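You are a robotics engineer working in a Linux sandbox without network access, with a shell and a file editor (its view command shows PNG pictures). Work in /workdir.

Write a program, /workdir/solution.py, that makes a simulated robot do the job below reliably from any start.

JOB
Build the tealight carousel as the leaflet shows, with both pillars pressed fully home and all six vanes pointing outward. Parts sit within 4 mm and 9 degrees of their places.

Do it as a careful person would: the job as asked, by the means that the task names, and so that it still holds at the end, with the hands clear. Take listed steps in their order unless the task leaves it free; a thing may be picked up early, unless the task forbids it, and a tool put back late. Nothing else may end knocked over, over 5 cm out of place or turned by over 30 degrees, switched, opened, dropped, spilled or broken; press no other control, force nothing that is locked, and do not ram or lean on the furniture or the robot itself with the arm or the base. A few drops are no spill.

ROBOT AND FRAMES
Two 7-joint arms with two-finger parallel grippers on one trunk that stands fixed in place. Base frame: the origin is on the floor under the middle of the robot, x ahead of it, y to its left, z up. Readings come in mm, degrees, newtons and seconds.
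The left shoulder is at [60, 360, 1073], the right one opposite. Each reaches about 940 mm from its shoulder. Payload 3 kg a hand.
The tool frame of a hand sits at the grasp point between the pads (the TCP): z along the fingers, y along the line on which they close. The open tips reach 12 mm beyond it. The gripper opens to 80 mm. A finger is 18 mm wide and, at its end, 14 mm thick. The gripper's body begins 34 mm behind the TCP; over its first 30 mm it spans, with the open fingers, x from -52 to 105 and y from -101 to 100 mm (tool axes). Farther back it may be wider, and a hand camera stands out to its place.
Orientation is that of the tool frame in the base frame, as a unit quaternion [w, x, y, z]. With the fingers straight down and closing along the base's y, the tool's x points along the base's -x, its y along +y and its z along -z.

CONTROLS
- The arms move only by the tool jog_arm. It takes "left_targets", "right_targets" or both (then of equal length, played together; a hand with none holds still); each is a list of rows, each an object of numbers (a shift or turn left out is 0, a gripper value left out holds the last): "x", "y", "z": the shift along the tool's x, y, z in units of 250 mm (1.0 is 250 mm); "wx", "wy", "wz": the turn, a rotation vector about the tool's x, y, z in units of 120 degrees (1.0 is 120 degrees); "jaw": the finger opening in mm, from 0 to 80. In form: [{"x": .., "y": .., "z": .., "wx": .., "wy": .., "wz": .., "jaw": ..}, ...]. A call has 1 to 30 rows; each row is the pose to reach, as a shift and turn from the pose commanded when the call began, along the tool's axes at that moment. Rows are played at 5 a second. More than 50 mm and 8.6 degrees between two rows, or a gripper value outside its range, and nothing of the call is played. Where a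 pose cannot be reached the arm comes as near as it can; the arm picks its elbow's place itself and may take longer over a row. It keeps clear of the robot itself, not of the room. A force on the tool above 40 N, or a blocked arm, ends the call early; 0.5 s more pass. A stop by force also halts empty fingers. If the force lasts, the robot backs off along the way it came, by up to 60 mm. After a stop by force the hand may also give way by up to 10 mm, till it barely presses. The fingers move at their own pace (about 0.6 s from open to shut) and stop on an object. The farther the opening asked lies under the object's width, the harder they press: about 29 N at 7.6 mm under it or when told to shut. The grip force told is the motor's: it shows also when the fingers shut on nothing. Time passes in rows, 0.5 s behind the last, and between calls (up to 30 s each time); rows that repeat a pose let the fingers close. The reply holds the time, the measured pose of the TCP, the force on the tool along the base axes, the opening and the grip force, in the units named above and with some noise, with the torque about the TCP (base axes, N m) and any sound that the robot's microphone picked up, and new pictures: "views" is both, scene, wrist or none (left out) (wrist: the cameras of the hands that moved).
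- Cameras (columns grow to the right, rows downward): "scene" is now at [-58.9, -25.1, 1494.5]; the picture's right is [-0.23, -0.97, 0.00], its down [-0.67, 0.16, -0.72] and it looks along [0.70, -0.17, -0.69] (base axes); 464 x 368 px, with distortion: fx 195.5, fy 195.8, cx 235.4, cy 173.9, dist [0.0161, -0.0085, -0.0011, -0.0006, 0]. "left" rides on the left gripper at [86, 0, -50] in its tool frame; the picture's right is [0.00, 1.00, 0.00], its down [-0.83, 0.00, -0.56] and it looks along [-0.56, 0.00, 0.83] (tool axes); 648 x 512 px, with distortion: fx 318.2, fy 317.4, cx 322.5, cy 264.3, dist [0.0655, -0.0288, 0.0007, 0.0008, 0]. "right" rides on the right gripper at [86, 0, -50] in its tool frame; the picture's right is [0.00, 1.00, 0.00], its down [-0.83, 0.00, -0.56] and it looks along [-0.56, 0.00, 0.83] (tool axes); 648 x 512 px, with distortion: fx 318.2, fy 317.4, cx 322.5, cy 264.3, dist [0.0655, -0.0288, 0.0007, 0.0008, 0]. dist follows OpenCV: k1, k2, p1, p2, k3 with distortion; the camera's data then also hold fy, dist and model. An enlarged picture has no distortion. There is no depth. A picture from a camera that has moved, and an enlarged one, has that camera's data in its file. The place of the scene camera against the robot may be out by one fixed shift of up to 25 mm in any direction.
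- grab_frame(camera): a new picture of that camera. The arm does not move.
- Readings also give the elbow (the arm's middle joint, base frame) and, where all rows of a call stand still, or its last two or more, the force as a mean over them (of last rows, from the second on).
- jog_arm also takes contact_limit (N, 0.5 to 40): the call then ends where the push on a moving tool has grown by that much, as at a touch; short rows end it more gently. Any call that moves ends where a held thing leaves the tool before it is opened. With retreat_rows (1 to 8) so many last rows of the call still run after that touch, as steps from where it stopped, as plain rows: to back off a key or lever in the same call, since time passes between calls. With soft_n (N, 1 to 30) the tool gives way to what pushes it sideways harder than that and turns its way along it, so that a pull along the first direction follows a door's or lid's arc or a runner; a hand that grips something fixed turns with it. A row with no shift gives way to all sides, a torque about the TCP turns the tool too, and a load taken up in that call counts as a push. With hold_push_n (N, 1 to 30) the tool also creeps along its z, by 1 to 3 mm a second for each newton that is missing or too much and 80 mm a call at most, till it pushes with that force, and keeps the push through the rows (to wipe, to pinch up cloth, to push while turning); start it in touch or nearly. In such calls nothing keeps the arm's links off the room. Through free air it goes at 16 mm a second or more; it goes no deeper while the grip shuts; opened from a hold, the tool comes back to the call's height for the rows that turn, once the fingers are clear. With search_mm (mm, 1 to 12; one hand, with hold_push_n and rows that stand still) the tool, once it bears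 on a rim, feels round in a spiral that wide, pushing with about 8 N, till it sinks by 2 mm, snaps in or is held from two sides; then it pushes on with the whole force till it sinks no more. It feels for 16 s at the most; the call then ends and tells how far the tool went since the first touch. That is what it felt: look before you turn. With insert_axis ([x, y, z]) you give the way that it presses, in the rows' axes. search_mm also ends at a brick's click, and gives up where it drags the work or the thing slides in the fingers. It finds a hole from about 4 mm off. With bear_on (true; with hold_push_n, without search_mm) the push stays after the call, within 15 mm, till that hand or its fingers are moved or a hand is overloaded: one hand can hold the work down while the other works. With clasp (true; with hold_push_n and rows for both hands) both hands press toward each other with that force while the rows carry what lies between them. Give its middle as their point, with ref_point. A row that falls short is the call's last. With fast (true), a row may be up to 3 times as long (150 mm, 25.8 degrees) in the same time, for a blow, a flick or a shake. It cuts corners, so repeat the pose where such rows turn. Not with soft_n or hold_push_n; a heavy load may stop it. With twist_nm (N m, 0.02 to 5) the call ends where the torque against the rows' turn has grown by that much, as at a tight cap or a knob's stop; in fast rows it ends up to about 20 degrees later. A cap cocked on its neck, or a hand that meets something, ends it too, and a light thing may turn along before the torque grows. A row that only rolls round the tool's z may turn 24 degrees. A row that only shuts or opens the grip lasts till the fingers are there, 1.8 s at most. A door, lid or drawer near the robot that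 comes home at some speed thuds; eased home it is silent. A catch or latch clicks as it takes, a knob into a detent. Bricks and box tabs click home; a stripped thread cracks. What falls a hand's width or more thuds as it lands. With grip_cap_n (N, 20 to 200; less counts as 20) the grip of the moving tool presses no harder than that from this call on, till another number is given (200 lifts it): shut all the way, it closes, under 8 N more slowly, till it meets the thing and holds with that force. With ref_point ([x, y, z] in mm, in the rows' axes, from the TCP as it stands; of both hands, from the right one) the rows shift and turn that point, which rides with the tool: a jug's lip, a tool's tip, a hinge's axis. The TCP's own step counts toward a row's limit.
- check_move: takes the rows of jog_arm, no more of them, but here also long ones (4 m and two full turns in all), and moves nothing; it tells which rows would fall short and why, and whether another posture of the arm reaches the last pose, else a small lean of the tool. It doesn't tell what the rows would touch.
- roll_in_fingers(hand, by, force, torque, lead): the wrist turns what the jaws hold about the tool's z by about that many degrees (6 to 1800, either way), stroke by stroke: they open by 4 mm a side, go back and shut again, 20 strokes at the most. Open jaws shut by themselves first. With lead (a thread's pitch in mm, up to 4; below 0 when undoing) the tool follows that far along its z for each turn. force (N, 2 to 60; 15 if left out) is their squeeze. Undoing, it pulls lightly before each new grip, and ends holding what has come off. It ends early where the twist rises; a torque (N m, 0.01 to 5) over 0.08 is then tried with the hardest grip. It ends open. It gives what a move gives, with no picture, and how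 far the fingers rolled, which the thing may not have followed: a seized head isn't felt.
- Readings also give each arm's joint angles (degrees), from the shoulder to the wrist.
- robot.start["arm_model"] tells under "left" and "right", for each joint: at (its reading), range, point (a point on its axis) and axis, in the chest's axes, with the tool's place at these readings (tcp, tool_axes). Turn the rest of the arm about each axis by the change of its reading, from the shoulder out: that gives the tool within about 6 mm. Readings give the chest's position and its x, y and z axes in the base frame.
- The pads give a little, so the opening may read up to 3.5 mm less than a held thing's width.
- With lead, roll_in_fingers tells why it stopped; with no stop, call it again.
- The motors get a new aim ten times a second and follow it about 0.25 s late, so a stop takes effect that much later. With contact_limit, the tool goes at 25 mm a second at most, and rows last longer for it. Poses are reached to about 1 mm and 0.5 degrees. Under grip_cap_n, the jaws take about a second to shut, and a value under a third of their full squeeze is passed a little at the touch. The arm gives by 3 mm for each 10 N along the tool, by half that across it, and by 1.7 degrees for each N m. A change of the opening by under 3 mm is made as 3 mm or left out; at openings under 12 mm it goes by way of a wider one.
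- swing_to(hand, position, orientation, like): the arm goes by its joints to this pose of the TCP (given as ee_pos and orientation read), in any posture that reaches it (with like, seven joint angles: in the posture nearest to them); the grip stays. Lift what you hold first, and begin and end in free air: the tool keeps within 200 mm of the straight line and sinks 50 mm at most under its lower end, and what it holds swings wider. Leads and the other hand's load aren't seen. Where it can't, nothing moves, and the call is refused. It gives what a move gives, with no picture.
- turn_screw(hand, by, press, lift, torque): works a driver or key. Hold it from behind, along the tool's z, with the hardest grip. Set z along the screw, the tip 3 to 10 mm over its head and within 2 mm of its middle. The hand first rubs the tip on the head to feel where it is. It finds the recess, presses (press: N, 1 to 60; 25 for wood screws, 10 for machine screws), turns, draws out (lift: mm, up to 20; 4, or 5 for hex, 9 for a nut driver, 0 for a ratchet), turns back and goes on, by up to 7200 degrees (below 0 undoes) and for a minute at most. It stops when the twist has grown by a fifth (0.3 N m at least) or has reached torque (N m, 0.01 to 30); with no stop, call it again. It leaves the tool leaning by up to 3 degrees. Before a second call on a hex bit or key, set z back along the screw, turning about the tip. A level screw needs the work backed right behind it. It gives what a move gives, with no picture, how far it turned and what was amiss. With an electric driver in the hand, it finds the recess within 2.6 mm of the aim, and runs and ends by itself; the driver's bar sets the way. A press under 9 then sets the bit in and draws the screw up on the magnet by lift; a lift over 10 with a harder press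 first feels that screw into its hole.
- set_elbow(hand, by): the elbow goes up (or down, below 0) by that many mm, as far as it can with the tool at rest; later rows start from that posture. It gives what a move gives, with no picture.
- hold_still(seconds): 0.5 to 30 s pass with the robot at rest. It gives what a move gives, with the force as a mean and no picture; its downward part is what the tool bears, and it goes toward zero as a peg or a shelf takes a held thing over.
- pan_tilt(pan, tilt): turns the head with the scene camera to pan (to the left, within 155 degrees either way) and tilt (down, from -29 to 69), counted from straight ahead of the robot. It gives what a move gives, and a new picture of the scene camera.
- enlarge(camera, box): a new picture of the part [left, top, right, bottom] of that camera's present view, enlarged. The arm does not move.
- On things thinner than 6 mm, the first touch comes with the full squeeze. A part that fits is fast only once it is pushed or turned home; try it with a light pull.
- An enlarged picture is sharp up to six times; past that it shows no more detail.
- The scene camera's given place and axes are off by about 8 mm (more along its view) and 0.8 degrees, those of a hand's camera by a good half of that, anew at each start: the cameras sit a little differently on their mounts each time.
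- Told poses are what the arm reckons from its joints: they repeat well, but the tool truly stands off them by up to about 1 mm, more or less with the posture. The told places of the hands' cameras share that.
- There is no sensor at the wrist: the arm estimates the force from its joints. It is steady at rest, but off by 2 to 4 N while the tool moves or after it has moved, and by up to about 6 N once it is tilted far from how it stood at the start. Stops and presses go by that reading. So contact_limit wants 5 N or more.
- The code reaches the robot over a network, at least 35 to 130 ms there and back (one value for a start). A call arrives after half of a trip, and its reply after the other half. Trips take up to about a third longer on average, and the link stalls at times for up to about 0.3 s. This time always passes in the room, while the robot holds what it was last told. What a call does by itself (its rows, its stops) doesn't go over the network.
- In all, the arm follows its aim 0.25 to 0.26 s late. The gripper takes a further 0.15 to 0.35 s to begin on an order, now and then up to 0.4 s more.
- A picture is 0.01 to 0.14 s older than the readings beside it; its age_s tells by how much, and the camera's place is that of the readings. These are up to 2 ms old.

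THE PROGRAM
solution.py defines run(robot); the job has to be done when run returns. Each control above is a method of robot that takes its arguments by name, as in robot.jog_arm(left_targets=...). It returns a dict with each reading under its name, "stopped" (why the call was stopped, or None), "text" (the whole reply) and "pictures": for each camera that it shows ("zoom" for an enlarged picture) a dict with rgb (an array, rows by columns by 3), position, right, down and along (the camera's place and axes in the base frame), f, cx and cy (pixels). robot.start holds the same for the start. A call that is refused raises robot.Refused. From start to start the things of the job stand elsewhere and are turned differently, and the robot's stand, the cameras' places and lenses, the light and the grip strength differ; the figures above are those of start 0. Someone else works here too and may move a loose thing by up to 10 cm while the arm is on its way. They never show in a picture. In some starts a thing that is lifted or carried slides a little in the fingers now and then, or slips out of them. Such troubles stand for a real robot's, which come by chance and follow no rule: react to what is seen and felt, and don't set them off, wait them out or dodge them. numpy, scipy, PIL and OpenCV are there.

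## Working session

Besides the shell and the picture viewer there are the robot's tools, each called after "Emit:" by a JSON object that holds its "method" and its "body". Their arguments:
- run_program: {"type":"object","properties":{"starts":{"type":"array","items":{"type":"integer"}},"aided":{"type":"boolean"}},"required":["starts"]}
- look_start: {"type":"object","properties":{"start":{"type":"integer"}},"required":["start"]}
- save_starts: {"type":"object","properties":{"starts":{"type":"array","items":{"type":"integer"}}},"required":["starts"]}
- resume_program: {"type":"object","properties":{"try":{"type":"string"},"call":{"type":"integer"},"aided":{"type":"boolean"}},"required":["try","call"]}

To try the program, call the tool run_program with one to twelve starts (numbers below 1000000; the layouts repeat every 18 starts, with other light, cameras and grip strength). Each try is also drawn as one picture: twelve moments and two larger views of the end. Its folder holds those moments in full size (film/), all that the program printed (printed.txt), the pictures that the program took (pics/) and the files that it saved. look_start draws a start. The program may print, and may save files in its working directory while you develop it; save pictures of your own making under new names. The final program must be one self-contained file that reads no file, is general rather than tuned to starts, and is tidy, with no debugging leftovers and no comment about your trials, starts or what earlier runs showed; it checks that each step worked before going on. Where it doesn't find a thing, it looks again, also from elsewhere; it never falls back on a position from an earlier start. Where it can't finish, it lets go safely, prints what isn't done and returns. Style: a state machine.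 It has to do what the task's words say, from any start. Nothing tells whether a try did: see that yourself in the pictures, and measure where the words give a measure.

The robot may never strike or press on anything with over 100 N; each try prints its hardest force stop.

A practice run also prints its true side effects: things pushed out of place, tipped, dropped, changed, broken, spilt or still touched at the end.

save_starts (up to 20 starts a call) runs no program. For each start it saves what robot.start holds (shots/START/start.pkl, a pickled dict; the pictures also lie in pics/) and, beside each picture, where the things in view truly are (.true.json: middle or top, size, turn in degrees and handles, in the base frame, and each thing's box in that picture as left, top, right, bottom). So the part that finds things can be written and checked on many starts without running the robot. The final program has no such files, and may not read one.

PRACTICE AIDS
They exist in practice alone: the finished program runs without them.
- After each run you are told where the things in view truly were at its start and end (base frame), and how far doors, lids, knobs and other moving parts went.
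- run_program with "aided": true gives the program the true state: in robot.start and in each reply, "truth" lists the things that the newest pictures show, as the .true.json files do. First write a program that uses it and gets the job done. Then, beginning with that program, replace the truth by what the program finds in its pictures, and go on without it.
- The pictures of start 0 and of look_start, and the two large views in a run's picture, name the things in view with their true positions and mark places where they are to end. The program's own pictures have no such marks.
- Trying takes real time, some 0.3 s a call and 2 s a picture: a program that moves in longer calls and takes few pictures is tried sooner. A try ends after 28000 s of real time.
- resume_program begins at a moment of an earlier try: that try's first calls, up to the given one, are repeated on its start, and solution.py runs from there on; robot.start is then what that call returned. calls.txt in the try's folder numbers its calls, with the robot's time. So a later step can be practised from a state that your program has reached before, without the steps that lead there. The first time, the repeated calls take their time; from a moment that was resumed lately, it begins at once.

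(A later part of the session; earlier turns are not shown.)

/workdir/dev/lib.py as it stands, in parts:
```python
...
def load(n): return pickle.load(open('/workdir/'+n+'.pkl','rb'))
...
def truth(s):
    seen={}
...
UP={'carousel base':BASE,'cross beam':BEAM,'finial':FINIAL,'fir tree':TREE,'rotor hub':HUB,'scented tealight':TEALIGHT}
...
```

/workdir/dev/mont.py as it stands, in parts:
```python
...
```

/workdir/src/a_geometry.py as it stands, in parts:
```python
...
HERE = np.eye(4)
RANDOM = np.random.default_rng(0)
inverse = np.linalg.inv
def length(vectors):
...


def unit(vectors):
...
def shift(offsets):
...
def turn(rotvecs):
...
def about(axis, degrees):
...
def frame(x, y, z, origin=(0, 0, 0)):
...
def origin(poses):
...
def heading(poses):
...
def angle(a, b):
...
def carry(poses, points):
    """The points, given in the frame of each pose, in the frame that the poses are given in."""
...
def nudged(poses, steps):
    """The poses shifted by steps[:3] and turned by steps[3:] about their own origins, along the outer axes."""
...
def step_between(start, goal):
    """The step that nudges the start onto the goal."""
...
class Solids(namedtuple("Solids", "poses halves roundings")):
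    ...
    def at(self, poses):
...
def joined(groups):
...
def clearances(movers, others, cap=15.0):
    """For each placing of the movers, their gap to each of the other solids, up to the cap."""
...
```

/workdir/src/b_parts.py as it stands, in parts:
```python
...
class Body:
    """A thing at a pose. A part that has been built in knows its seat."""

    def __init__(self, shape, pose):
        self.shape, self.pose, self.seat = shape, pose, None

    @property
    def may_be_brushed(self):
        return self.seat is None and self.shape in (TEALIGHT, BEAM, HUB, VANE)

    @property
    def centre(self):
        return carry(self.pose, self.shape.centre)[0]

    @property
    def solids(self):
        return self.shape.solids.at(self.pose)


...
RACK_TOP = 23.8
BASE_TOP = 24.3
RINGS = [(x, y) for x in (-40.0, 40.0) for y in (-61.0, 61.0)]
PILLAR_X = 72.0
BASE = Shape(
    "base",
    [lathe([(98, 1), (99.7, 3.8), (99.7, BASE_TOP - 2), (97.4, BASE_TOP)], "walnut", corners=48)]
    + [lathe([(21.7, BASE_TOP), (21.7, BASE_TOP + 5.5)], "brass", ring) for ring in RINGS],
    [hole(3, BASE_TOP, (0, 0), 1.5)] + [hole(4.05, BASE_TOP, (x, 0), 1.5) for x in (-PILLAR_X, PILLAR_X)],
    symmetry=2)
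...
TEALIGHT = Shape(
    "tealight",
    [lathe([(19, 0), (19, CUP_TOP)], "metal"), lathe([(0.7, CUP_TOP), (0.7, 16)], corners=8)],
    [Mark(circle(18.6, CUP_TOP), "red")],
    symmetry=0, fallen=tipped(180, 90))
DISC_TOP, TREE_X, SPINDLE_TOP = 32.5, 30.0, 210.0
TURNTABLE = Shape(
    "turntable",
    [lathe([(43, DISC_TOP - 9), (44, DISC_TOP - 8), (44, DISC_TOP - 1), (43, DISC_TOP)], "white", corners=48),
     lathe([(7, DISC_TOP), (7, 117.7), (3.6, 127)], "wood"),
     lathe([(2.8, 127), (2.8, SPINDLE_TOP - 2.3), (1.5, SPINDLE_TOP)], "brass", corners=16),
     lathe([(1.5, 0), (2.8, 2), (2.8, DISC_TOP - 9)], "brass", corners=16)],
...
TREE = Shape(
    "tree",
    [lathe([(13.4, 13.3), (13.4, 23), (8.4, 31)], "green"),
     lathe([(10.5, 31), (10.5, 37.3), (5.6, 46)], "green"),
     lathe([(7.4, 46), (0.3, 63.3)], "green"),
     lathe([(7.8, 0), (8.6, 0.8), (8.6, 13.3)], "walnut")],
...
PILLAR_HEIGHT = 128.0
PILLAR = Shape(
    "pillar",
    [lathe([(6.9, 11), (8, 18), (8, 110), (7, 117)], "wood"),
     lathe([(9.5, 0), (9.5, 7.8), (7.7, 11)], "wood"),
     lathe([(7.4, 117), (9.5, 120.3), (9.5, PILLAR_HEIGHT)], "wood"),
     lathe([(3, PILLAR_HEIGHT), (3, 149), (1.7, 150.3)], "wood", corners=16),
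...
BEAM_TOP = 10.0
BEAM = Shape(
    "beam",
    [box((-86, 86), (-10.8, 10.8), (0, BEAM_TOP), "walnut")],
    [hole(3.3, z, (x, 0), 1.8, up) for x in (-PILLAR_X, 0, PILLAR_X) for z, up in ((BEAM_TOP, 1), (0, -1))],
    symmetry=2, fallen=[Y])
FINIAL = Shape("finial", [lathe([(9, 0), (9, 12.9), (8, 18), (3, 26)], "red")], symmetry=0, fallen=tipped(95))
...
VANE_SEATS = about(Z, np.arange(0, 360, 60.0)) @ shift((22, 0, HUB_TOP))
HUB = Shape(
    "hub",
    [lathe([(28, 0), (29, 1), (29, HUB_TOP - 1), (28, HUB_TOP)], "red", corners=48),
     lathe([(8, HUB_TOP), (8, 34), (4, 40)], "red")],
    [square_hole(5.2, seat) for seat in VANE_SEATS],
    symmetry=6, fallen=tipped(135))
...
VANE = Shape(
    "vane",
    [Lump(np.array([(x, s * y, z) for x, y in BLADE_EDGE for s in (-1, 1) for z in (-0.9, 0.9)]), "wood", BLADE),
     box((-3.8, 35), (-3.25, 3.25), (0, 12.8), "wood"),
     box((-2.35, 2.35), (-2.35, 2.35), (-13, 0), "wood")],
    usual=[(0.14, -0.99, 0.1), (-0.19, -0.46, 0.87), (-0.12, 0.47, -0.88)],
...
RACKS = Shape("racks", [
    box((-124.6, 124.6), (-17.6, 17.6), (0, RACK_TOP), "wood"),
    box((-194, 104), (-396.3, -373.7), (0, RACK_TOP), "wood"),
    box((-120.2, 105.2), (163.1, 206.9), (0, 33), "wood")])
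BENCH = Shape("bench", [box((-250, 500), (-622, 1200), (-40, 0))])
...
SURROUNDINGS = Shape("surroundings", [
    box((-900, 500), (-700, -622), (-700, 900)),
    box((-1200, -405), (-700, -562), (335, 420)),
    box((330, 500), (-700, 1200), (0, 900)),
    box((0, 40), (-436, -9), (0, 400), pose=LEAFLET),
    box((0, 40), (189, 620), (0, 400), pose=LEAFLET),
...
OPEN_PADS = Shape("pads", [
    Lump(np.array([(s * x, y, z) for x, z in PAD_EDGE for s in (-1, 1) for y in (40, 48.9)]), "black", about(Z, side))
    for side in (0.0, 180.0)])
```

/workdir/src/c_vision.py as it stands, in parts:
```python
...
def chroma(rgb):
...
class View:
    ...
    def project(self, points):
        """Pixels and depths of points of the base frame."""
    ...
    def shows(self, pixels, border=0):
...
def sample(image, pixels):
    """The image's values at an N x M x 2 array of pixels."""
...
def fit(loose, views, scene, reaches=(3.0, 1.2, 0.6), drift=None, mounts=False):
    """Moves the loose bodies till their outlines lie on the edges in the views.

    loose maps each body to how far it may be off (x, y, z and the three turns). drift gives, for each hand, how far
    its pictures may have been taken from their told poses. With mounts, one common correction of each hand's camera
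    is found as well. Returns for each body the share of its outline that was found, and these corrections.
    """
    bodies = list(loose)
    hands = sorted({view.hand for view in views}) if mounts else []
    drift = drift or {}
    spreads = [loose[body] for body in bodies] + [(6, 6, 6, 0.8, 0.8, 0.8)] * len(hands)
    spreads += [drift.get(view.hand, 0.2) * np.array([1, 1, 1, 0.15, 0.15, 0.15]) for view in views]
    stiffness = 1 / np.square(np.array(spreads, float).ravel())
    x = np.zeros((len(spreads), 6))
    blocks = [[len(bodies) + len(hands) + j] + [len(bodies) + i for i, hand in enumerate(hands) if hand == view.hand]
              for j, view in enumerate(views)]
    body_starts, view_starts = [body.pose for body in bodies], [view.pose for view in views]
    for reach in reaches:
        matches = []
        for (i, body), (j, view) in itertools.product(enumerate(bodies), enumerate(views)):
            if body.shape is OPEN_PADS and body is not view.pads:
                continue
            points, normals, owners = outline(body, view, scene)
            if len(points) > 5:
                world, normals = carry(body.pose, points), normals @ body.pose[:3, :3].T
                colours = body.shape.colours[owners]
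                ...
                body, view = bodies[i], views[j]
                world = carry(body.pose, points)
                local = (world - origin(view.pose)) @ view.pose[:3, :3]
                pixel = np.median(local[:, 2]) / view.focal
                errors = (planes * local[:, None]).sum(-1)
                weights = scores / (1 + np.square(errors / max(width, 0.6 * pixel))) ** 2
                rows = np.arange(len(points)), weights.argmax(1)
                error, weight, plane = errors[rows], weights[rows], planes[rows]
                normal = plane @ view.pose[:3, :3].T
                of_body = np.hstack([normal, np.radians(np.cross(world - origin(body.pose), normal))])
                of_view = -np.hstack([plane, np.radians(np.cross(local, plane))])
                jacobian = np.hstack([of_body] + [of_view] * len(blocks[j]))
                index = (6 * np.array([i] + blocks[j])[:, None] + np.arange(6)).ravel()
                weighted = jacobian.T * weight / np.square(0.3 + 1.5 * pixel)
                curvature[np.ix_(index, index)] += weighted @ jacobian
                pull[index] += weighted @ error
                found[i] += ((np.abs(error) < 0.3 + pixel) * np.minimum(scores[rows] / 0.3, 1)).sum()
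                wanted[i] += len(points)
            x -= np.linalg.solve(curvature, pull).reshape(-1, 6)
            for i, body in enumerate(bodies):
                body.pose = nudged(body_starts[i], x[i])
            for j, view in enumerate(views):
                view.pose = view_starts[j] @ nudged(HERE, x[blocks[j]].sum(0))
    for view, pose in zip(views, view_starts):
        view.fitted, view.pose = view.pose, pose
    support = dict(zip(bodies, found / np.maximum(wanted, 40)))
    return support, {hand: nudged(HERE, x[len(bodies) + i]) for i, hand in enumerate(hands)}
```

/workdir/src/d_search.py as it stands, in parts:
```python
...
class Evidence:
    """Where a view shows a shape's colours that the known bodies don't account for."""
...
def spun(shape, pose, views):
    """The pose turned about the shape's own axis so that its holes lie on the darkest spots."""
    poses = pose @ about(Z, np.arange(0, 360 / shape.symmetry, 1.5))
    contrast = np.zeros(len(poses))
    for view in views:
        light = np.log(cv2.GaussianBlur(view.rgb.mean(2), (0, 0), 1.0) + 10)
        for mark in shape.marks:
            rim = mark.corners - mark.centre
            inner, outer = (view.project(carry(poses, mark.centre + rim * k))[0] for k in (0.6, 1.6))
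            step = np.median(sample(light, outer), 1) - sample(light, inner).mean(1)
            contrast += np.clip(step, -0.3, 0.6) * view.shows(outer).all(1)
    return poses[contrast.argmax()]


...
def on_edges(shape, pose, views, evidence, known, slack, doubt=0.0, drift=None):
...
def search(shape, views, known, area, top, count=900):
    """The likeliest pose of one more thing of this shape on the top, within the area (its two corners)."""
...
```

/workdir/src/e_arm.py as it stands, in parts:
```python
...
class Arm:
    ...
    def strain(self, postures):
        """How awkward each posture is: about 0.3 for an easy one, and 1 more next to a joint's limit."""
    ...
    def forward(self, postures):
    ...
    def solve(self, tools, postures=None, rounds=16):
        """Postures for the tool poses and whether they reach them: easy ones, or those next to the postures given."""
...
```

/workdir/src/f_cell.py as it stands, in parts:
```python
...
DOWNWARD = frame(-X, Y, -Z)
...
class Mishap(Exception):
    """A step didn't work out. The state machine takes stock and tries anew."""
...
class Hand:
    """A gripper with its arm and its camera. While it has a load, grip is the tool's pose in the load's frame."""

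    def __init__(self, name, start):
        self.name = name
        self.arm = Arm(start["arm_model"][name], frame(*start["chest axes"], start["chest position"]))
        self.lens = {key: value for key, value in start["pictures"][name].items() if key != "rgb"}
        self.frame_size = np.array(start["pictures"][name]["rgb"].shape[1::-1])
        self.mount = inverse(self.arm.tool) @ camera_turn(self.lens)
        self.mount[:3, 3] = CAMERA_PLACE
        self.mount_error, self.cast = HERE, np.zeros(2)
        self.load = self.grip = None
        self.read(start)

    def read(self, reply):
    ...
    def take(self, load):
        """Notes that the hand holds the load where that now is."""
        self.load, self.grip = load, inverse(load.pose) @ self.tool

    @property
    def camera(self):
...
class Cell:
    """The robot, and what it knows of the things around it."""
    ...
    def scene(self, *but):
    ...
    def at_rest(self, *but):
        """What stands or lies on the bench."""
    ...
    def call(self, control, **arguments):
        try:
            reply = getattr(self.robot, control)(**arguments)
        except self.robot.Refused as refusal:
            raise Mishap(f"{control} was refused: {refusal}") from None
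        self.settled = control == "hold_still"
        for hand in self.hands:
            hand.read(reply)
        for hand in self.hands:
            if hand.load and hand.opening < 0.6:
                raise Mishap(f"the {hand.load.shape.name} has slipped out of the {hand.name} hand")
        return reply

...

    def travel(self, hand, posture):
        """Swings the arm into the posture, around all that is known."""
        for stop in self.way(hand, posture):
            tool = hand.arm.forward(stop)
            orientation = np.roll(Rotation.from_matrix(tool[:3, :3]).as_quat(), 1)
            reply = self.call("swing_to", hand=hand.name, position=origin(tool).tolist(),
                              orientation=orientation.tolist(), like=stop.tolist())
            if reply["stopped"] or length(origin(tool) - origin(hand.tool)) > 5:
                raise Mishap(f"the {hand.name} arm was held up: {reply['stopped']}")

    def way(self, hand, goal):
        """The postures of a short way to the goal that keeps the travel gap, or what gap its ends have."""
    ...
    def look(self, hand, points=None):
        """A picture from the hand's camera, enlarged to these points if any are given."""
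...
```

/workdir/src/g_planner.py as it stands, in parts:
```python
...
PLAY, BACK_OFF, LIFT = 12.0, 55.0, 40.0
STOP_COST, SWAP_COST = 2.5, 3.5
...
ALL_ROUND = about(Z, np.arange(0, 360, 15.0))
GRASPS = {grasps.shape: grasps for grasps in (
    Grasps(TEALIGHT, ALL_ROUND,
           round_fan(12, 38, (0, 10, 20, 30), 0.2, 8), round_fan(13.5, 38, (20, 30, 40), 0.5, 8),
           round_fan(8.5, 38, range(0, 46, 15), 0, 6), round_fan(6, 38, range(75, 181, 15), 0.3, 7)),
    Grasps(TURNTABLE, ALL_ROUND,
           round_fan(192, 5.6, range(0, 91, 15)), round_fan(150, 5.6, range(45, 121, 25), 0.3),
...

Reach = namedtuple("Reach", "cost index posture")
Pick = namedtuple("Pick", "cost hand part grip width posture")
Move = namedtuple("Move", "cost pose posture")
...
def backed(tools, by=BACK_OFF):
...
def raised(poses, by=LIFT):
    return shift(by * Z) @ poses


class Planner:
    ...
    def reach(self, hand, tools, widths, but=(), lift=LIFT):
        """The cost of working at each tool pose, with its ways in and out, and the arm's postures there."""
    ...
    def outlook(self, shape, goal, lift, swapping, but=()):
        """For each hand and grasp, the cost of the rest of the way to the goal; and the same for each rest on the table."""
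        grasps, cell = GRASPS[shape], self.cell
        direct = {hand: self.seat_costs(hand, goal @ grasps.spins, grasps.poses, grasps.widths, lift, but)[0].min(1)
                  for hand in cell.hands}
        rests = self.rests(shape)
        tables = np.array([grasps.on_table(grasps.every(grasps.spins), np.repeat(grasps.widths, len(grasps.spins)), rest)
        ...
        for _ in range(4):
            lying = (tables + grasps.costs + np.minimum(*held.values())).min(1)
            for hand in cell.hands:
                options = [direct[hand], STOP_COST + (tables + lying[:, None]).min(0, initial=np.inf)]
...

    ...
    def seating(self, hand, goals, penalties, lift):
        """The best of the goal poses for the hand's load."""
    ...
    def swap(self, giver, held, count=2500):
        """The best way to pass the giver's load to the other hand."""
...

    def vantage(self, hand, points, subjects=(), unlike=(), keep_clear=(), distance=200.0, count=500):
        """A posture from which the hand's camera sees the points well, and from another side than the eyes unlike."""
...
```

```bash
cd /workdir; python3 - <<'EOF'
import re
def sub(path, old, new, count=1):
    t=open(path).read()
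    assert t.count(old)>=1, (path, old)
    open(path,'w').write(t.replace(old,new,count))
v='src/c_vision.py'
sub(v,'''    loose maps each body to how far it may be off (x, y, z and the three turns). drift gives, for each hand, how far
    its pictures may have been taken from their told poses. With mounts, one common correction of each hand's camera
    is found as well. Returns for each body the share of its outline that was found, and these corrections.
''','''    loose maps each body to how far it may be off: along and about the axes of its pivot. drift gives, for each hand,
    how far its pictures may have been taken from their told poses. With mounts, one common correction of each hand's
    camera is found as well. Returns for each body the share of its outline that was found, and these corrections.
''')
sub(v,'''    body_starts, view_starts = [body.pose for body in bodies], [view.pose for view in views]
''','''    pivots, view_starts = [body.pivot for body in bodies], [view.pose for view in views]
    body_starts = [inverse(body.pivot) @ body.pose for body in bodies]
''')
sub(v,'''                normal = plane @ view.pose[:3, :3].T
                of_body = np.hstack([normal, np.radians(np.cross(world - origin(body.pose), normal))])
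''','''                normal = plane @ view.pose[:3, :3].T @ pivots[i][:3, :3]
                lever = carry(inverse(pivots[i]), world) - x[i, :3]
                of_body = np.hstack([normal, np.radians(np.cross(lever, normal))])
''')
sub(v,'''                body.pose = nudged(body_starts[i], x[i])
''','''                body.pose = pivots[i] @ nudged(HERE, x[i]) @ body_starts[i]
''')
p='src/b_parts.py'
sub(p,'''    """A thing at a pose. A part that has been built in knows its seat."""

    def __init__(self, shape, pose):
        self.shape, self.pose, self.seat = shape, pose, None
''','''    """A thing at a pose. Once built in it knows its seat; while it is held, grip is the tool's pose in its frame."""

    def __init__(self, shape, pose):
        self.shape, self.pose, self.seat, self.grip = shape, pose, None, None

    @property
    def pivot(self):
        """The frame in which it is apt to shift and turn."""
        return shift(origin(self.pose)) if self.grip is None else self.pose @ self.grip
''')
d='src/d_search.py'
sub(d,"poses = pose @ about(Z, np.arange(0, 360 / shape.symmetry, 1.5))","poses = pose @ about(Z, np.arange(-180 / shape.symmetry, 180 / shape.symmetry, 1.5))")
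c='src/f_cell.py'
sub(c,'''    """A gripper with its arm and its camera. While it has a load, grip is the tool's pose in the load's frame."""''','''    """A gripper with its arm and its camera."""''')
sub(c,"        self.load = self.grip = None\n","        self.load, self.grip_width = None, 0.0\n")
sub(c,'''        self.load, self.grip = load, inverse(load.pose) @ self.tool

''','''        self.load, self.grip_width, load.grip = load, self.opening, inverse(load.pose) @ self.tool

    def drop(self):
        self.load.grip = self.load = None

    @property
    def grip(self):
        return self.load.grip

''')
sub(c,'''            if hand.load and hand.opening < 0.6:
                raise Mishap(f"the {hand.load.shape.name} has slipped out of the {hand.name} hand")
''','''            if hand.load and hand.opening < 0.6 < hand.grip_width - 0.4:
                self.parts.remove(hand.load)
                hand.drop()
                raise Mishap(f"the {hand.name} hand has lost its load")
''')
g='src/g_planner.py'
sub(g,'Reach = namedtuple("Reach", "cost index posture")\n','')
sub(g,"    return shift(by * Z) @ poses\n","    return shift(np.multiply.outer(by, Z)) @ poses\n")
EOF
cat > src/h_stock.py <<'EOF'
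# ---------------------------------------------------------------------------------------------------------------------
# The leaflet: which part goes where, in its order
# ---------------------------------------------------------------------------------------------------------------------

PIN_DEPTH, TRUNK_DEPTH, SPINDLE_DEPTH = 21.3, 9.0, 12.0
PIN_HEIGHT = PILLAR.corners[:, 2].max() - PILLAR_HEIGHT
KIT = {BASE: 1, BEAM: 1, PILLAR: 2, TURNTABLE: 1, HUB: 1, TEALIGHT: 4, FINIAL: 2, TREE: 2, VANE: 6}


class Seat:
    """The place of a part on the part in the parent seat. The depth is how far the two slide into each other."""

    def __init__(self, shape, parent=None, place=HERE, depth=0.0):
        self.shape, self.parent, self.place, self.depth = shape, parent, place, depth
        self.guides, self.gates = [parent], [depth]
        self.part, self.pressed = None, False

    def fill(self, part):
        if self.part:
            self.part.seat = None
        self.part, self.pressed = part, self.pressed and part is self.part
        if part:
            part.seat = self

    def pose(self, height=0.0):
        """The pose of its part at that height over home."""
        return self.parent.part.pose @ self.place @ shift(height * Z)

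    def misfit(self, pose):
        """How far aside, how high and how askew a part at this pose is."""
        spins = GRASPS[self.shape].spins
        steps = step_between(self.pose() @ spins, pose)
        step = steps[length(steps[:, 3:]).argmin()]
        return length(step[:2]), step[2], length(step[3:5] if spins is ALL_ROUND else step[3:])

    def holds(self, part):
        aside, height, askew = self.misfit(part.pose)
        return aside < 2.5 and askew < 7 and -3 < height < (self.depth if self.shape is PILLAR else 2.5)


class BeamSeat(Seat):
    """The beam first passes the spindle's tip, wherever that leans, and then the pins of the pillars."""

    def __init__(self, base, turntable, pillars):
        place = shift((BASE_TOP + PILLAR_HEIGHT) * Z)
        super().__init__(BEAM, base, place, SPINDLE_TOP - PIN_DEPTH - PILLAR_HEIGHT)
        self.guides, self.gates = [turntable, *pillars], [self.depth, PIN_HEIGHT]

    def pose(self, height=0.0):
        turntable, *pillars = (seat.part for seat in self.guides)
        pins = np.array([carry(pillar.pose, (PILLAR_HEIGHT + PIN_HEIGHT) * Z)[0] for pillar in pillars])
        along = unit((pins[1] - pins[0]) * (1, 1, 0))
        pose = frame(along, np.cross(Z, along), Z, pins.mean(0) + (height - PIN_HEIGHT) * Z)
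        if height > self.depth - 15:
            pose[:2, 3] = carry(turntable.pose, SPINDLE_TOP * Z)[0, :2]
        return pose


def leaflet():
    base = Seat(BASE)
    tealights = [Seat(TEALIGHT, base, shift((*ring, BASE_TOP)), RING_HEIGHT) for ring in RINGS]
    turntable = Seat(TURNTABLE, base, shift((BASE_TOP - PIN_DEPTH) * Z) @ about(Z, 90.0), PIN_DEPTH)
    trees = [Seat(TREE, turntable, shift((x, 0, DISC_TOP - TRUNK_DEPTH)), TRUNK_DEPTH) for x in (-TREE_X, TREE_X)]
    pillars = [Seat(PILLAR, base, shift((x, 0, BASE_TOP)), -PILLAR.corners[:, 2].min()) for x in (-PILLAR_X, PILLAR_X)]
    beam = BeamSeat(base, turntable, pillars)
    finials = [Seat(FINIAL, pillar, shift((PILLAR_HEIGHT + BEAM_TOP) * Z), PIN_HEIGHT - BEAM_TOP) for pillar in pillars]
    hub = Seat(HUB, turntable, shift((SPINDLE_TOP - SPINDLE_DEPTH) * Z) @ about(Z, 90.0), SPINDLE_DEPTH)
    vanes = [Seat(VANE, hub, VANE_SEATS[k], -VANE.corners[:, 2].min()) for k in (0, 3, 1, 4, 2, 5)]
    return [base, *tealights, turntable, *trees, *pillars, beam, *finials, hub, *vanes]


# ---------------------------------------------------------------------------------------------------------------------
# Taking stock: where everything is
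# ---------------------------------------------------------------------------------------------------------------------

USUAL_TOP = 740.0
IN_REACH = np.array([(530, -660), (980, 200.0)])
SURE = 0.8

# How far a thing may be from where it is thought to be.
FIXED, RESTING, IN_FINGERS = (0.01,) * 6, (3, 3, 0.8, 2, 2, 6), (1.5, 0.4, 1.5, 1.5, 6, 1.5)
BUILT_IN = {BASE: (1.5, 1.5, 0.4, 0.1, 0.1, 1), TURNTABLE: (1, 1, 0.5, 1, 1, 5), PILLAR: (1, 1, 0.5, 0.4, 0.4, 0.01),
            HUB: (1.5, 1.5, 0.8, 2, 2, 5)}

# Hand, place of the tool, its turn and its lean: first counted from the robot, then from the racks.
FIRST_LOOKS = [("left", (640, 180, 1050), 0, 0), ("right", (630, -160, 1050), 0, 0),
               ("right", (630, -380, 1050), 0, 0), ("left", (640, 0, 1050), 0, 0)]
CLOSER_LOOKS = [("left", (5, 155, 310), 180, 15), ("left", (-35, 125, 310), -90, 0), ("right", (-15, -435, 300), 0, 0),
                ("right", (-35, -355, 310), -88, 0), ("right", (-25, -205, 310), 88, 0)]


class Stock:
    """Keeps the cell's knowledge of the bench in step with the pictures."""

    def __init__(self, cell, seats):
        self.cell, self.seats, self.surveys = cell, seats, 0

    def survey(self):
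        """Looks over the whole bench, from other places each time, and accounts for all parts."""
        cell = self.cell
        views = self.overlook(FIRST_LOOKS, np.zeros(3))
        calibrated = bool(cell.fixtures)
        if not calibrated:
            for hand in cell.hands:
                self.learn_camera(hand, [view for view in views if view.hand == hand.name])
            self.find_bench(views)
        views += self.overlook(CLOSER_LOOKS, origin(cell.fixtures[0].pose))
        self.surveys += 1
        self.confirm(views)
        for shape, count in KIT.items():
            while sum(part.shape is shape for part in cell.parts) < count and self.find(shape, views):
                if not calibrated and shape in (BASE, PILLAR, HUB):
                    self.calibrate(views)
        if not calibrated:
            self.calibrate(views)
        self.assign()

    def overlook(self, looks, anchor):
        cell, views = self.cell, []
        for name, place, yaw, lean in looks:
            hand = getattr(cell, name)
            jitter = RANDOM.uniform(-1, 1, 6) * (30, 30, 0, 0, 0, 25) * min(self.surveys, 1)
            tool = nudged(shift(anchor + place) @ about(Y, -lean) @ about(Z, yaw) @ DOWNWARD, jitter)
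            posture = cell.clear_posture(hand, tool)
            if posture is not None:
                cell.travel(hand, posture)
                view = cell.look(hand)
                view.blockers += [Body(holder.load.shape, holder.load.pose) for holder in cell.hands if holder.load]
                view.pads = Body(OPEN_PADS, hand.tool)
                views.append(view)
        return views

    @staticmethod
    def learn_camera(hand, views):
        """Finds the camera's colour cast from the mat, and roughly its true place from the hand's own pads."""
        spots = np.column_stack([RANDOM.uniform((570, -500), (900, 50), (3000, 2)), np.full(3000, USUAL_TOP)])
        pixels = [view.project(spots)[0] for view in views]
        tones = [sample(view.rgb, at[None])[0, view.shows(at)] for view, at in zip(views, pixels)]
        hand.cast = np.median(chroma(np.concatenate(tones)), axis=0)
        told, tries = [view.pose for view in views], []
        for offset in shift(list(itertools.product((-6, 0, 6), repeat=3))):
            for view, pose in zip(views, told):
                view.pose, view.cast = pose @ offset, hand.cast
            support, errors = fit({view.pads: FIXED for view in views}, views, [], (4.0, 2.0, 1.0), mounts=True)
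            tries.append((sum(support.values()), offset @ errors[hand.name]))
        error = max(tries, key=lambda tried: tried[0])[1]
        hand.mount_error = hand.mount_error @ error
        for view, pose in zip(views, told):
            view.pose = pose @ error

    def find_bench(self, views):
        found = search(RACKS, views, [], IN_REACH, USUAL_TOP)
        if found.score < SURE - 0.2:
            self.surveys += 1
            raise Mishap("the racks are not in sight")
        self.cell.fixtures = [Body(shape, found.pose) for shape in (RACKS, BENCH, SURROUNDINGS)]
        self.calibrate(views)

    def calibrate(self, views):
        """Fits the cameras' places on the hands together with all that has been found."""
        cell, racks = self.cell, self.cell.fixtures[0]
        evidence = [Evidence(view, RACKS, cell.parts) for view in views]
        racks.pose = max((on_edges(RACKS, racks.pose @ shift(x * X), views, evidence, cell.parts, (3, 3, 2, 0.1, 0.1, 1))
                          for x in (-8, 0, 8)), key=lambda find: find.score).pose
        loose = {body: (5, 5, 4, 0.1, 0.1, 3) if body.shape in (RACKS, BASE) else (4, 4, 3, 2, 2, 5)
                 for body in [racks] + cell.parts} | {view.pads: FIXED for view in views}
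        errors = fit(loose, views, cell.scene(), (6.0, 3.0, 2.0, 1.2), mounts=True)[1]
        for hand in cell.hands:
            hand.mount_error = hand.mount_error @ errors[hand.name]
        for view in views:
            view.pose = view.pose @ errors[view.hand]
        for body in cell.fixtures:
            body.pose = shift(origin(racks.pose))
        cell.top = racks.pose[2, 3]

    def find(self, shape, views):
        """Adds the likeliest further part of this shape, if the views leave little doubt of it."""
        cell = self.cell
        area = origin(cell.fixtures[0].pose)[:2] + np.array([(-260, -620), (185, 200)])
        found = search(shape, views, cell.at_rest(), area, cell.top)
        if found.score > SURE:
            cell.parts.append(Body(shape, found.pose))
        return found.score > SURE

    def confirm(self, views):
        """Fits the parts where they were last seen, and forgets those that are no longer there."""
        cell = self.cell
        built = [seat.part for seat in self.seats if seat.part]
        for part in built + [part for part in cell.parts if part not in built and part.grip is None]:
            others = cell.at_rest(part)
            evidence = [Evidence(view, part.shape, others) for view in views]
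            found = on_edges(part.shape, part.pose, views, evidence, others, RESTING)
            if part.shape is BASE and found.score < SURE:
                found = search(BASE, views, cell.at_rest(*built), IN_REACH, cell.top)
                twins = found.pose @ about(Z, np.array([0, 180.0]))
                found = found._replace(pose=twins[length(step_between(part.pose, twins)).argmin()])
            if found.score > (SURE - 0.3 if part.seat else SURE):
                before, part.pose = part.pose, found.pose
                self.carry_along({part: before})
            else:
                cell.parts.remove(part)

    def assign(self):
        """Tells from the parts' poses which seats are filled."""
        for seat in self.seats:
            parts = [part for part in self.cell.at_rest() if part.shape is seat.shape]
            if seat.parent:
                parts = [part for part in parts if all(guide.part for guide in seat.guides) and seat.holds(part)]
            seat.fill(parts[0] if parts else None)

    def carry_along(self, former):
        """Given the former poses of parts that have moved, moves with them what is built on them."""
        former = dict(former)
        for seat in self.seats:
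            parent = seat.parent and seat.parent.part
            if seat.part and seat.part not in former and parent in former:
                former[seat.part] = seat.part.pose
                seat.part.pose = parent.pose @ inverse(former[parent]) @ seat.part.pose

    def measure(self, loose, hands, points, reaches=(3.0, 1.2, 0.6)):
        """Fits the loose parts to close-ups of the points, as the first of the hands reckons. Returns their support."""
        cell = self.cell
        views = [cell.look(hand, points) for hand in hands]
        former = {part: part.pose for part in loose}
        drift = {hand.name: 1.2 for hand in hands[1:]} | {hands[0].name: 0.05}
        support = fit(loose, views, cell.scene(), reaches, drift)[0]
        self.carry_along(former)
        for hand in cell.hands:
            if hand.load in loose:
                hand.take(hand.load)
        return support
EOF
python3 - <<'EOF'
def sub(path, old, new, count=1):
    t=open(path).read()
    assert t.count(old)>=1, (path, old)
    open(path,'w').write(t.replace(old,new,count))
p='/workdir/src/b_parts.py'
sub(p,"BASE_TOP = 24.3\n","BASE_TOP, RING_HEIGHT = 24.3, 5.5\n")
sub(p,"(21.7, BASE_TOP + 5.5)","(21.7, BASE_TOP + RING_HEIGHT)")
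c='/workdir/src/f_cell.py'
sub(c,'''    def travel(self, hand, posture):
        """Swings the arm into the posture, around all that is known."""
        for stop in self.way(hand, posture):
''','''    def clear_posture(self, hand, tool):
        """A posture with the tool at this pose, or above it where that is too near to things; None if there is none."""
        postures, usable = hand.arm.solve(shift(np.outer((0, 50, 100, 160, 220), Z)) @ tool)
        for body in self.at_rest():
            usable &= clearances(hand.solids(postures), body.solids, 25.0).min(1) >= 25
        return postures[usable.argmax()] if usable.any() else None

    def park(self, hand):
        place = (560 + 60 * bool(hand.load), np.sign(hand.arm.points[0, 1]) * 360 - 60, 1060)
        posture = self.clear_posture(hand, shift(place) @ DOWNWARD)
        if posture is not None:
            self.swing(hand, self.way(hand, posture))

    def travel(self, hand, posture, *further):
        """Brings the arm into the posture. The other one makes room for that, and for the further postures."""
        other = self.other(hand)
        if clearances(hand.solids(np.array([posture, *further])), other.solids(other.posture), 30.0).min() < 30:
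            self.park(other)
        try:
            stops = self.way(hand, posture)
        except Mishap:
            self.park(other)
            stops = self.way(hand, posture)
        self.swing(hand, stops)

    def swing(self, hand, stops):
        for stop in stops:
''')
EOF
cat > dev/t9.py <<'EOF'
# offline: whole first survey on stored pictures
exec(open('/workdir/dev/lib.py').read())
cal=pickle.load(open('dev/cal18.pkl','rb'))
NAME={v:k for k,v in UP.items()}; NAME.update({VANE:'vane',TURNTABLE:'turntable'})
class R: pass
for s in map(int,sys.argv[1:]):
    r=R(); r.start=pickle.load(open(f'shots/{s}/start.pkl','rb')); cell=Cell(r); st=Stock(cell,leaflet()); T=truth(s)
    vs=survey(s); t0=time.time()
    if s==0: print([(v.hand,origin(v.tool).round(),round(heading(v.tool))) for v in vs])
    fwd=[v for v in vs if abs(abs(heading(v.tool))-180)<5 and v.tool[0,3]<700]; rest=[v for v in vs if v not in fwd]
    def ov(looks,anchor):
        if looks is FIRST_LOOKS: return list(fwd)
        for v in rest: h=getattr(cell,v.hand); v.pose=v.pose@h.mount_error; v.cast=h.cast
        print(s,'after first',*[step_between(HERE,inverse(cal[s][0][h.name])@h.mount_error) for h in cell.hands],round(time.time()-t0))
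        return list(rest)
    st.overlook=ov; st.survey()
    print('   final',*[step_between(HERE,inverse(cal[s][0][h.name])@h.mount_error) for h in cell.hands],origin(cell.fixtures[0].pose),len(cell.parts),round(time.time()-t0),
      'err',max(min([length(b.centre-t['centre']) for t in T if t['name']==NAME.get(b.shape)]) for b in cell.parts if b.shape in NAME and b.shape is not VANE).round(1))
    area=origin(cell.fixtures[0].pose)[:2] + np.array([(-260, -620), (185, 200)])
    print('   extra',{S.name[:4]:round(search(S,vs,cell.at_rest(),area,cell.top).score,2) for S in KIT},flush=True)
    pickle.dump([(b.shape.name,b.pose) for b in [cell.fixtures[0]]+cell.parts],open(f'dev/lay{s}.pkl','wb'))
EOF
export OMP_NUM_THREADS=1 OPENBLAS_NUM_THREADS=1; (python3 dev/t9.py 0 5 > dev/a.log 2>&1 &) ; python3 dev/t9.py 7 14 > dev/b.log 2>&1; sleep 4; sed 's/np.float..//g' dev/a.log dev/b.log
```

```text
[('right', array([ 640., -500., 1040.]), 180), ('right', array([ 640., -300., 1040.]), 180), ('right', array([ 640., -101., 1040.]), 180), ('right', array([ 770., -228., 1050.]), -90), ('right', array([ 760., -400., 1050.]), 90), ('left', array([ 640.,  182., 1040.]), -180), ('left', array([ 640.,   -1., 1040.]), 180), ('left', array([ 760.,   99., 1050.]), 90), ('left', array([ 800.,  130., 1050.]), 0)]
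0 after first [-0.04 -0.42  0.4  -0.26 -0.03 -0.01] [ 0.15 -0.36  0.35 -0.27 -0.04 -0.02] 2
   final [ 0.04  0.07  0.12  0.05 -0.01  0.02] [-0.02  0.07  0.12  0.06  0.01  0.  ] [794.1  -25.78 739.68] 20 33 err 2.7
   extra {'base': (-0.26), 'beam': (0.05), 'pill': (0.24), 'turn': (0.06), 'hub': (-0.1), 'teal': (0.42), 'fini': (0.62), 'tree': (0.38), 'vane': (0.5)}
5 after first [ 0.47  0.11 -0.02 -0.05 -0.27  0.04] [ 0.01  0.08  0.08 -0.05 -0.04 -0.06] 2
   final [ 0.14  0.13 -0.14  0.1  -0.04  0.05] [ 0.2   0.12 -0.04  0.13 -0.07 -0.03] [794.22  24.46 738.69] 20 32 err 3.0
   extra {'base': (-0.08), 'beam': (0.17), 'pill': (0.09), 'turn': (0.18), 'hub': (-0.16), 'teal': (0.29), 'fini': (0.46), 'tree': (0.44), 'vane': (0.54)}
7 after first [ 0.23  0.56 -0.3   0.31 -0.13  0.03] [ 0.15  0.67 -0.29  0.38 -0.08  0.02] 2
   final [ 0.    0.13 -0.18  0.03 -0.01  0.  ] [-0.02  0.04  0.    0.03  0.01 -0.02] [794.83 -25.13 739.74] 20 32 err 1.7
   extra {'base': (-0.32), 'beam': (0.12), 'pill': (0.07), 'turn': (0.31), 'hub': (-0.09), 'teal': (0.43), 'fini': (0.16), 'tree': (0.34), 'vane': (0.56)}
14 after first [ 0.31  0.07 -0.1  -0.07 -0.14  0.02] [ 0.25  0.01 -0.08 -0.07 -0.14 -0.01] 2
   final [ 0.02  0.09 -0.21  0.01 -0.    0.01] [ 0.02  0.04 -0.07  0.02  0.01  0.02] [794.51 -25.26 739.79] 20 31 err 1.5
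   extra {'base': (-0.07), 'beam': (0.26), 'pill': (0.16), 'turn': (0.4), 'hub': (-0.04), 'teal': (0.37), 'fini': (0.89), 'tree': (0.24), 'vane': (0.53)}
```

```bash
cd /workdir; python3 - <<'EOF'
def sub(path, old, new, count=1):
    t=open(path).read()
    assert t.count(old)>=1, (path, old)
    open(path,'w').write(t.replace(old,new,count))
h='src/h_stock.py'
sub(h,'''        for body in cell.fixtures:
            body.pose = shift(origin(racks.pose))
        cell.top = racks.pose[2, 3]
''','''        cell.top = np.percentile([carry(body.pose, body.shape.corners)[:, 2].min() for body in [racks] + cell.parts], 35)
        for body in cell.fixtures:
            body.pose = shift((*origin(racks.pose)[:2], cell.top))
''')
g='src/g_planner.py'
sub(g,'''    def vantage(self''','''    def spin(self, part, height, width, degrees):
        """The best way to take the part by its axis, from above at this height, and to turn it by the degrees."""
        grips, picks = ALL_ROUND @ shift(height * Z) @ DOWNWARD, []
        others = joined([body.solids for body in self.cell.at_rest(part)])
        for hand in self.cell.hands:
            costs, postures = self.reach(hand, part.pose @ grips, np.full(len(grips), width), [part])
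            turned = postures
            for so_far in np.linspace(0, degrees, 9)[1:]:
                turned, reached = hand.arm.solve(part.pose @ about(Z, so_far) @ grips, turned)
                gaps = clearances(hand.solids(turned, width + PLAY), others).min(1)
                costs += np.where(reached & (gaps > 0.5), hand.arm.strain(turned) / 8, np.inf)
            picks.append(Pick(costs.min(), hand, part, grips[costs.argmin()], width, postures[costs.argmin()]))
        return min(picks, key=lambda pick: pick.cost)

    def vantage(self''')
sub(g,'''            lying = (tables + grasps.costs + np.minimum(*held.values())).min(1)
''','''            lying = (tables + grasps.costs + np.minimum(*held.values())).min(1, initial=np.inf)
''')
EOF
cat > dev/t10.py <<'EOF'
# offline: planner on stored layouts, with a kinematic stand-in for the robot
exec(open('/workdir/dev/lib.py').read())
SH={S.name:S for S in list(KIT)+[RACKS]}
class R: pass
def setp(h,q): h.posture=q; h.tool=h.arm.forward(q); h.load and setattr(h.load,'pose',h.tool@inverse(h.grip))
def desc(tool): return '(%d,%d,%d|%d°)'%(*origin(tool),angle(tool[:3,2],-Z))
for s in map(int,sys.argv[1:]):
    r=R(); r.start=pickle.load(open(f'shots/{s}/start.pkl','rb')); cell=Cell(r); seats=leaflet(); st=Stock(cell,seats); pl=Planner(cell)
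    lay=pickle.load(open(f'dev/lay{s}.pkl','rb')); a=origin(lay[0][1]).copy(); a[0]=795; a[2]=740
    cell.fixtures=[Body(S,shift(a)) for S in (RACKS,BENCH,SURROUNDINGS)]; cell.top=740; cell.parts=[Body(SH[n],p) for n,p in lay[1:]]; st.assign()
    legs=[0]
    def swing(h,stops):
        for q in stops: setp(h,q); legs[0]+=1
    cell.swing=swing
    def near(h,tool,q): return h.arm.solve(tool[None],q[None])[0][0]
    T0=time.time(); out=[]
    for seat in seats[1:]:
        t0=time.time(); log=seat.shape.name[:4]+':'; S=seat.shape
        if S is TREE and origin(seat.pose())[0]>origin(seat.parent.pose())[0]:
            tt=seat.parent.part; p=min((pl.spin(tt,196,5.6,d) for d in(180,-180)),key=lambda p:p.cost); log+='spin%.1f '%p.cost
            b=tt.pose; tt.pose=b@about(Z,180.); st.carry_along({tt:b})
        try:
          for it in range(5):
            held,lying=pl.outlook(S,seat.pose(),seat.depth+25,S is VANE)
            pick=min((pl.pick(p,held,cell.hands) for p in cell.parts if p.shape is S and not p.seat),key=lambda p:p.cost)
            if not np.isfinite(pick.cost): log+='NOPICK%s direct%.1f'%([(p.centre.round().tolist(),round(angle(p.pose[:3,2],Z))) for p in cell.parts if p.shape is S and not p.seat],held[cell.right].min()); break
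            h,part=pick.hand,pick.part; log+='%s%.1f'%(h.name[0].upper(),pick.cost)+(desc(part.pose@pick.grip)+'w%d'%pick.width if pick.cost>5 else '')
            h.opening=pick.width+PLAY; cell.travel(h,near(h,backed(part.pose@pick.grip),pick.posture),pick.posture); setp(h,pick.posture); h.opening=pick.width; h.take(part); setp(h,near(h,raised(h.tool),h.posture))
            for it2 in range(3):
                sp=GRASPS[S].spins; pen=np.array([4.*(S in(HUB,TURNTABLE) and round(heading(x))%(360//S.symmetry)!=0) for x in sp])
                m=pl.seating(h,seat.pose()@sp,pen,seat.depth+25); opts=[(m.cost,'seat',m)]
                if STOP_COST+lying.min(initial=np.inf)<m.cost: x=pl.stop(h,lying); opts.append((x.cost,'stop',x))
                if S is VANE and SWAP_COST+held[cell.other(h)].min()<min(o[0] for o in opts): x=pl.swap(h,held); opts.append((x.cost,'swap',x))
                c,k,m=min(opts,key=lambda o:o[0]); log+=' %s%.1f'%(k,c)
                if not np.isfinite(c): raise Mishap('stuck')
                if k=='swap':
                    t=cell.other(h); t.opening=m.width+PLAY; cell.travel(h,m.giver); cell.travel(t,m.taker); setp(t,near(t,part.pose@m.grip,m.taker)); h.drop(); t.opening=m.width; t.take(part)
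                    h.opening+=PLAY; setp(h,near(h,backed(h.tool),h.posture)); cell.park(h); h=t; continue
                cell.travel(h,near(h,raised(m.pose,seat.depth+25 if k=='seat' else LIFT)@h.grip,m.posture),m.posture)
                if k=='seat':
                    o=cell.other(h); pts=carry(seat.pose(seat.depth),np.array([[0,0,0],[0,0,25.]])); q=pl.vantage(o,pts,[g.part for g in seat.guides],[origin(h.camera)],[m.posture,near(h,backed(m.pose@h.grip),m.posture)])
                    cell.travel(o,q); log+='/%d°v%d,%d'%(angle(h.tool[:3,2],-Z),length(origin(o.camera)-pts[0]),angle(origin(o.camera)-pts[0],origin(h.camera)-pts[0]))
                setp(h,m.posture); h.drop(); h.opening+=PLAY; setp(h,near(h,backed(h.tool),h.posture)); break
            if k=='seat': break
            log+=' '
        except Mishap as e:
            log+=' MISHAP %s'%e
            for h in cell.hands:
                if h.load: h.drop()
        if 'NOPICK' in log or 'MISHAP' in log: part=[p for p in cell.parts if p.shape is S and not p.seat][0]; part.pose=seat.pose()
        seat.fill(part); out.append(log+(' %ds'%(time.time()-t0) if time.time()-t0>6 else ''))
    print(s,'%ds legs%d'%(time.time()-T0,legs[0]),' | '.join(out),flush=True)
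EOF
export OMP_NUM_THREADS=1 OPENBLAS_NUM_THREADS=1; (python3 dev/t10.py 0 > dev/a.log 2>&1 &) ; python3 dev/t10.py 13 > dev/b.log 2>&1; sleep 4; cat dev/a.log dev/b.log
```

```text
0 12s legs98 teal:R6.4(674,-93,760|0°)w38 seat3.1/0°v347,94 | teal:R7.1(594,-101,760|19°)w38 seat3.5/19°v348,103 | teal:R7.2(700,108,759|0°)w38 seat3.1/0°v348,99 | teal:L9.6(747,40,760|1°)w38 stop11.5 R6.8(595,-66,759|9°)w38 seat3.4/9°v789,98 | turn:R6.4(873,-180,911|24°)w5 seat3.1/14°v267,57 | tree:R7.7(683,33,779|40°)w21 seat4.0/0°v328,44 | tree:spin3.2 NOPICK[([854.0, 57.0, 771.0], 0)] direct4.0 | pill:R5.8(689,-25,890|0°)w19 seat2.8/0°v344,78 | pill:R5.8(749,-25,890|0°)w19 seat2.8/0°v308,82 | beam:R7.1(598,-282,754|1°)w21 seat3.0/0°v223,93 | fini:R6.5(645,-279,754|0°)w18 seat3.1/0°v224,98 | fini:R6.8(657,-461,753|0°)w18 seat3.0/0°v261,93 | hub:R6.0(614,104,770|0°)w16 seat2.9/0°v325,91 | vane:R6.7(722,-430,777|3°)w6 seat3.0/0°v301,57 | vane:R6.8(775,-430,777|3°)w6 seat3.1/0°v281,92 | vane:R6.7(827,-430,776|3°)w6 seat2.9/0°v270,69 | vane:NOPICK[([723.0, -570.0, 750.0], 83), ([648.0, -203.0, 750.0], 83), ([877.0, -538.0, 750.0], 82)] direct3.2 | vane:NOPICK[([648.0, -203.0, 750.0], 83), ([877.0, -538.0, 750.0], 82)] direct3.0 | vane:NOPICK[([877.0, -538.0, 750.0], 82)] direct3.1
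13 10s legs91 teal:R6.8(670,-90,760|9°)w38 seat3.4/9°v348,43 | teal:R6.3(658,-202,760|0°)w38 seat3.1/0°v355,91 | teal:R7.2(600,-104,759|19°)w38 seat3.7/19°v719,85 | teal:NOPICK[([794.0, 81.0, 749.0], 1)] direct3.2 | turn:R8.0(895,40,933|60°)w5 seat4.9/59°v711,40 | tree:spin3.3 R7.7(672,47,779|39°)w21 seat4.0/39°v360,67 | tree:spin3.3 NOPICK[([851.0, -61.0, 772.0], 0)] direct3.9 | pill:R5.8(690,-24,890|0°)w19 seat2.8/0°v269,70 | pill:R6.0(750,-24,891|0°)w19 seat2.9/0°v345,77 | beam:R6.6(603,-202,754|0°)w21 seat3.0/0°v285,84 | fini:R6.4(649,-145,754|0°)w18 seat3.0/0°v247,95 | fini:R6.6(683,-540,754|0°)w18 seat3.2/0°v254,87 | hub:R6.0(586,-16,770|0°)w16 seat2.9/0°v287,83 | vane:R6.7(724,-429,776|3°)w6 seat2.9/0°v210,71 | vane:R6.9(672,-429,776|3°)w6 seat3.0/0°v236,83 | vane:R7.2(776,-427,776|11°)w6 seat3.2/14°v246,78 | vane:R7.5(828,-424,776|18°)w6 seat3.5/14°v350,63 | vane:NOPICK[([934.0, -558.0, 749.0], 84), ([630.0, -325.0, 749.0], 83)] direct3.2 | vane:NOPICK[([630.0, -325.0, 749.0], 83)] direct3.0
```

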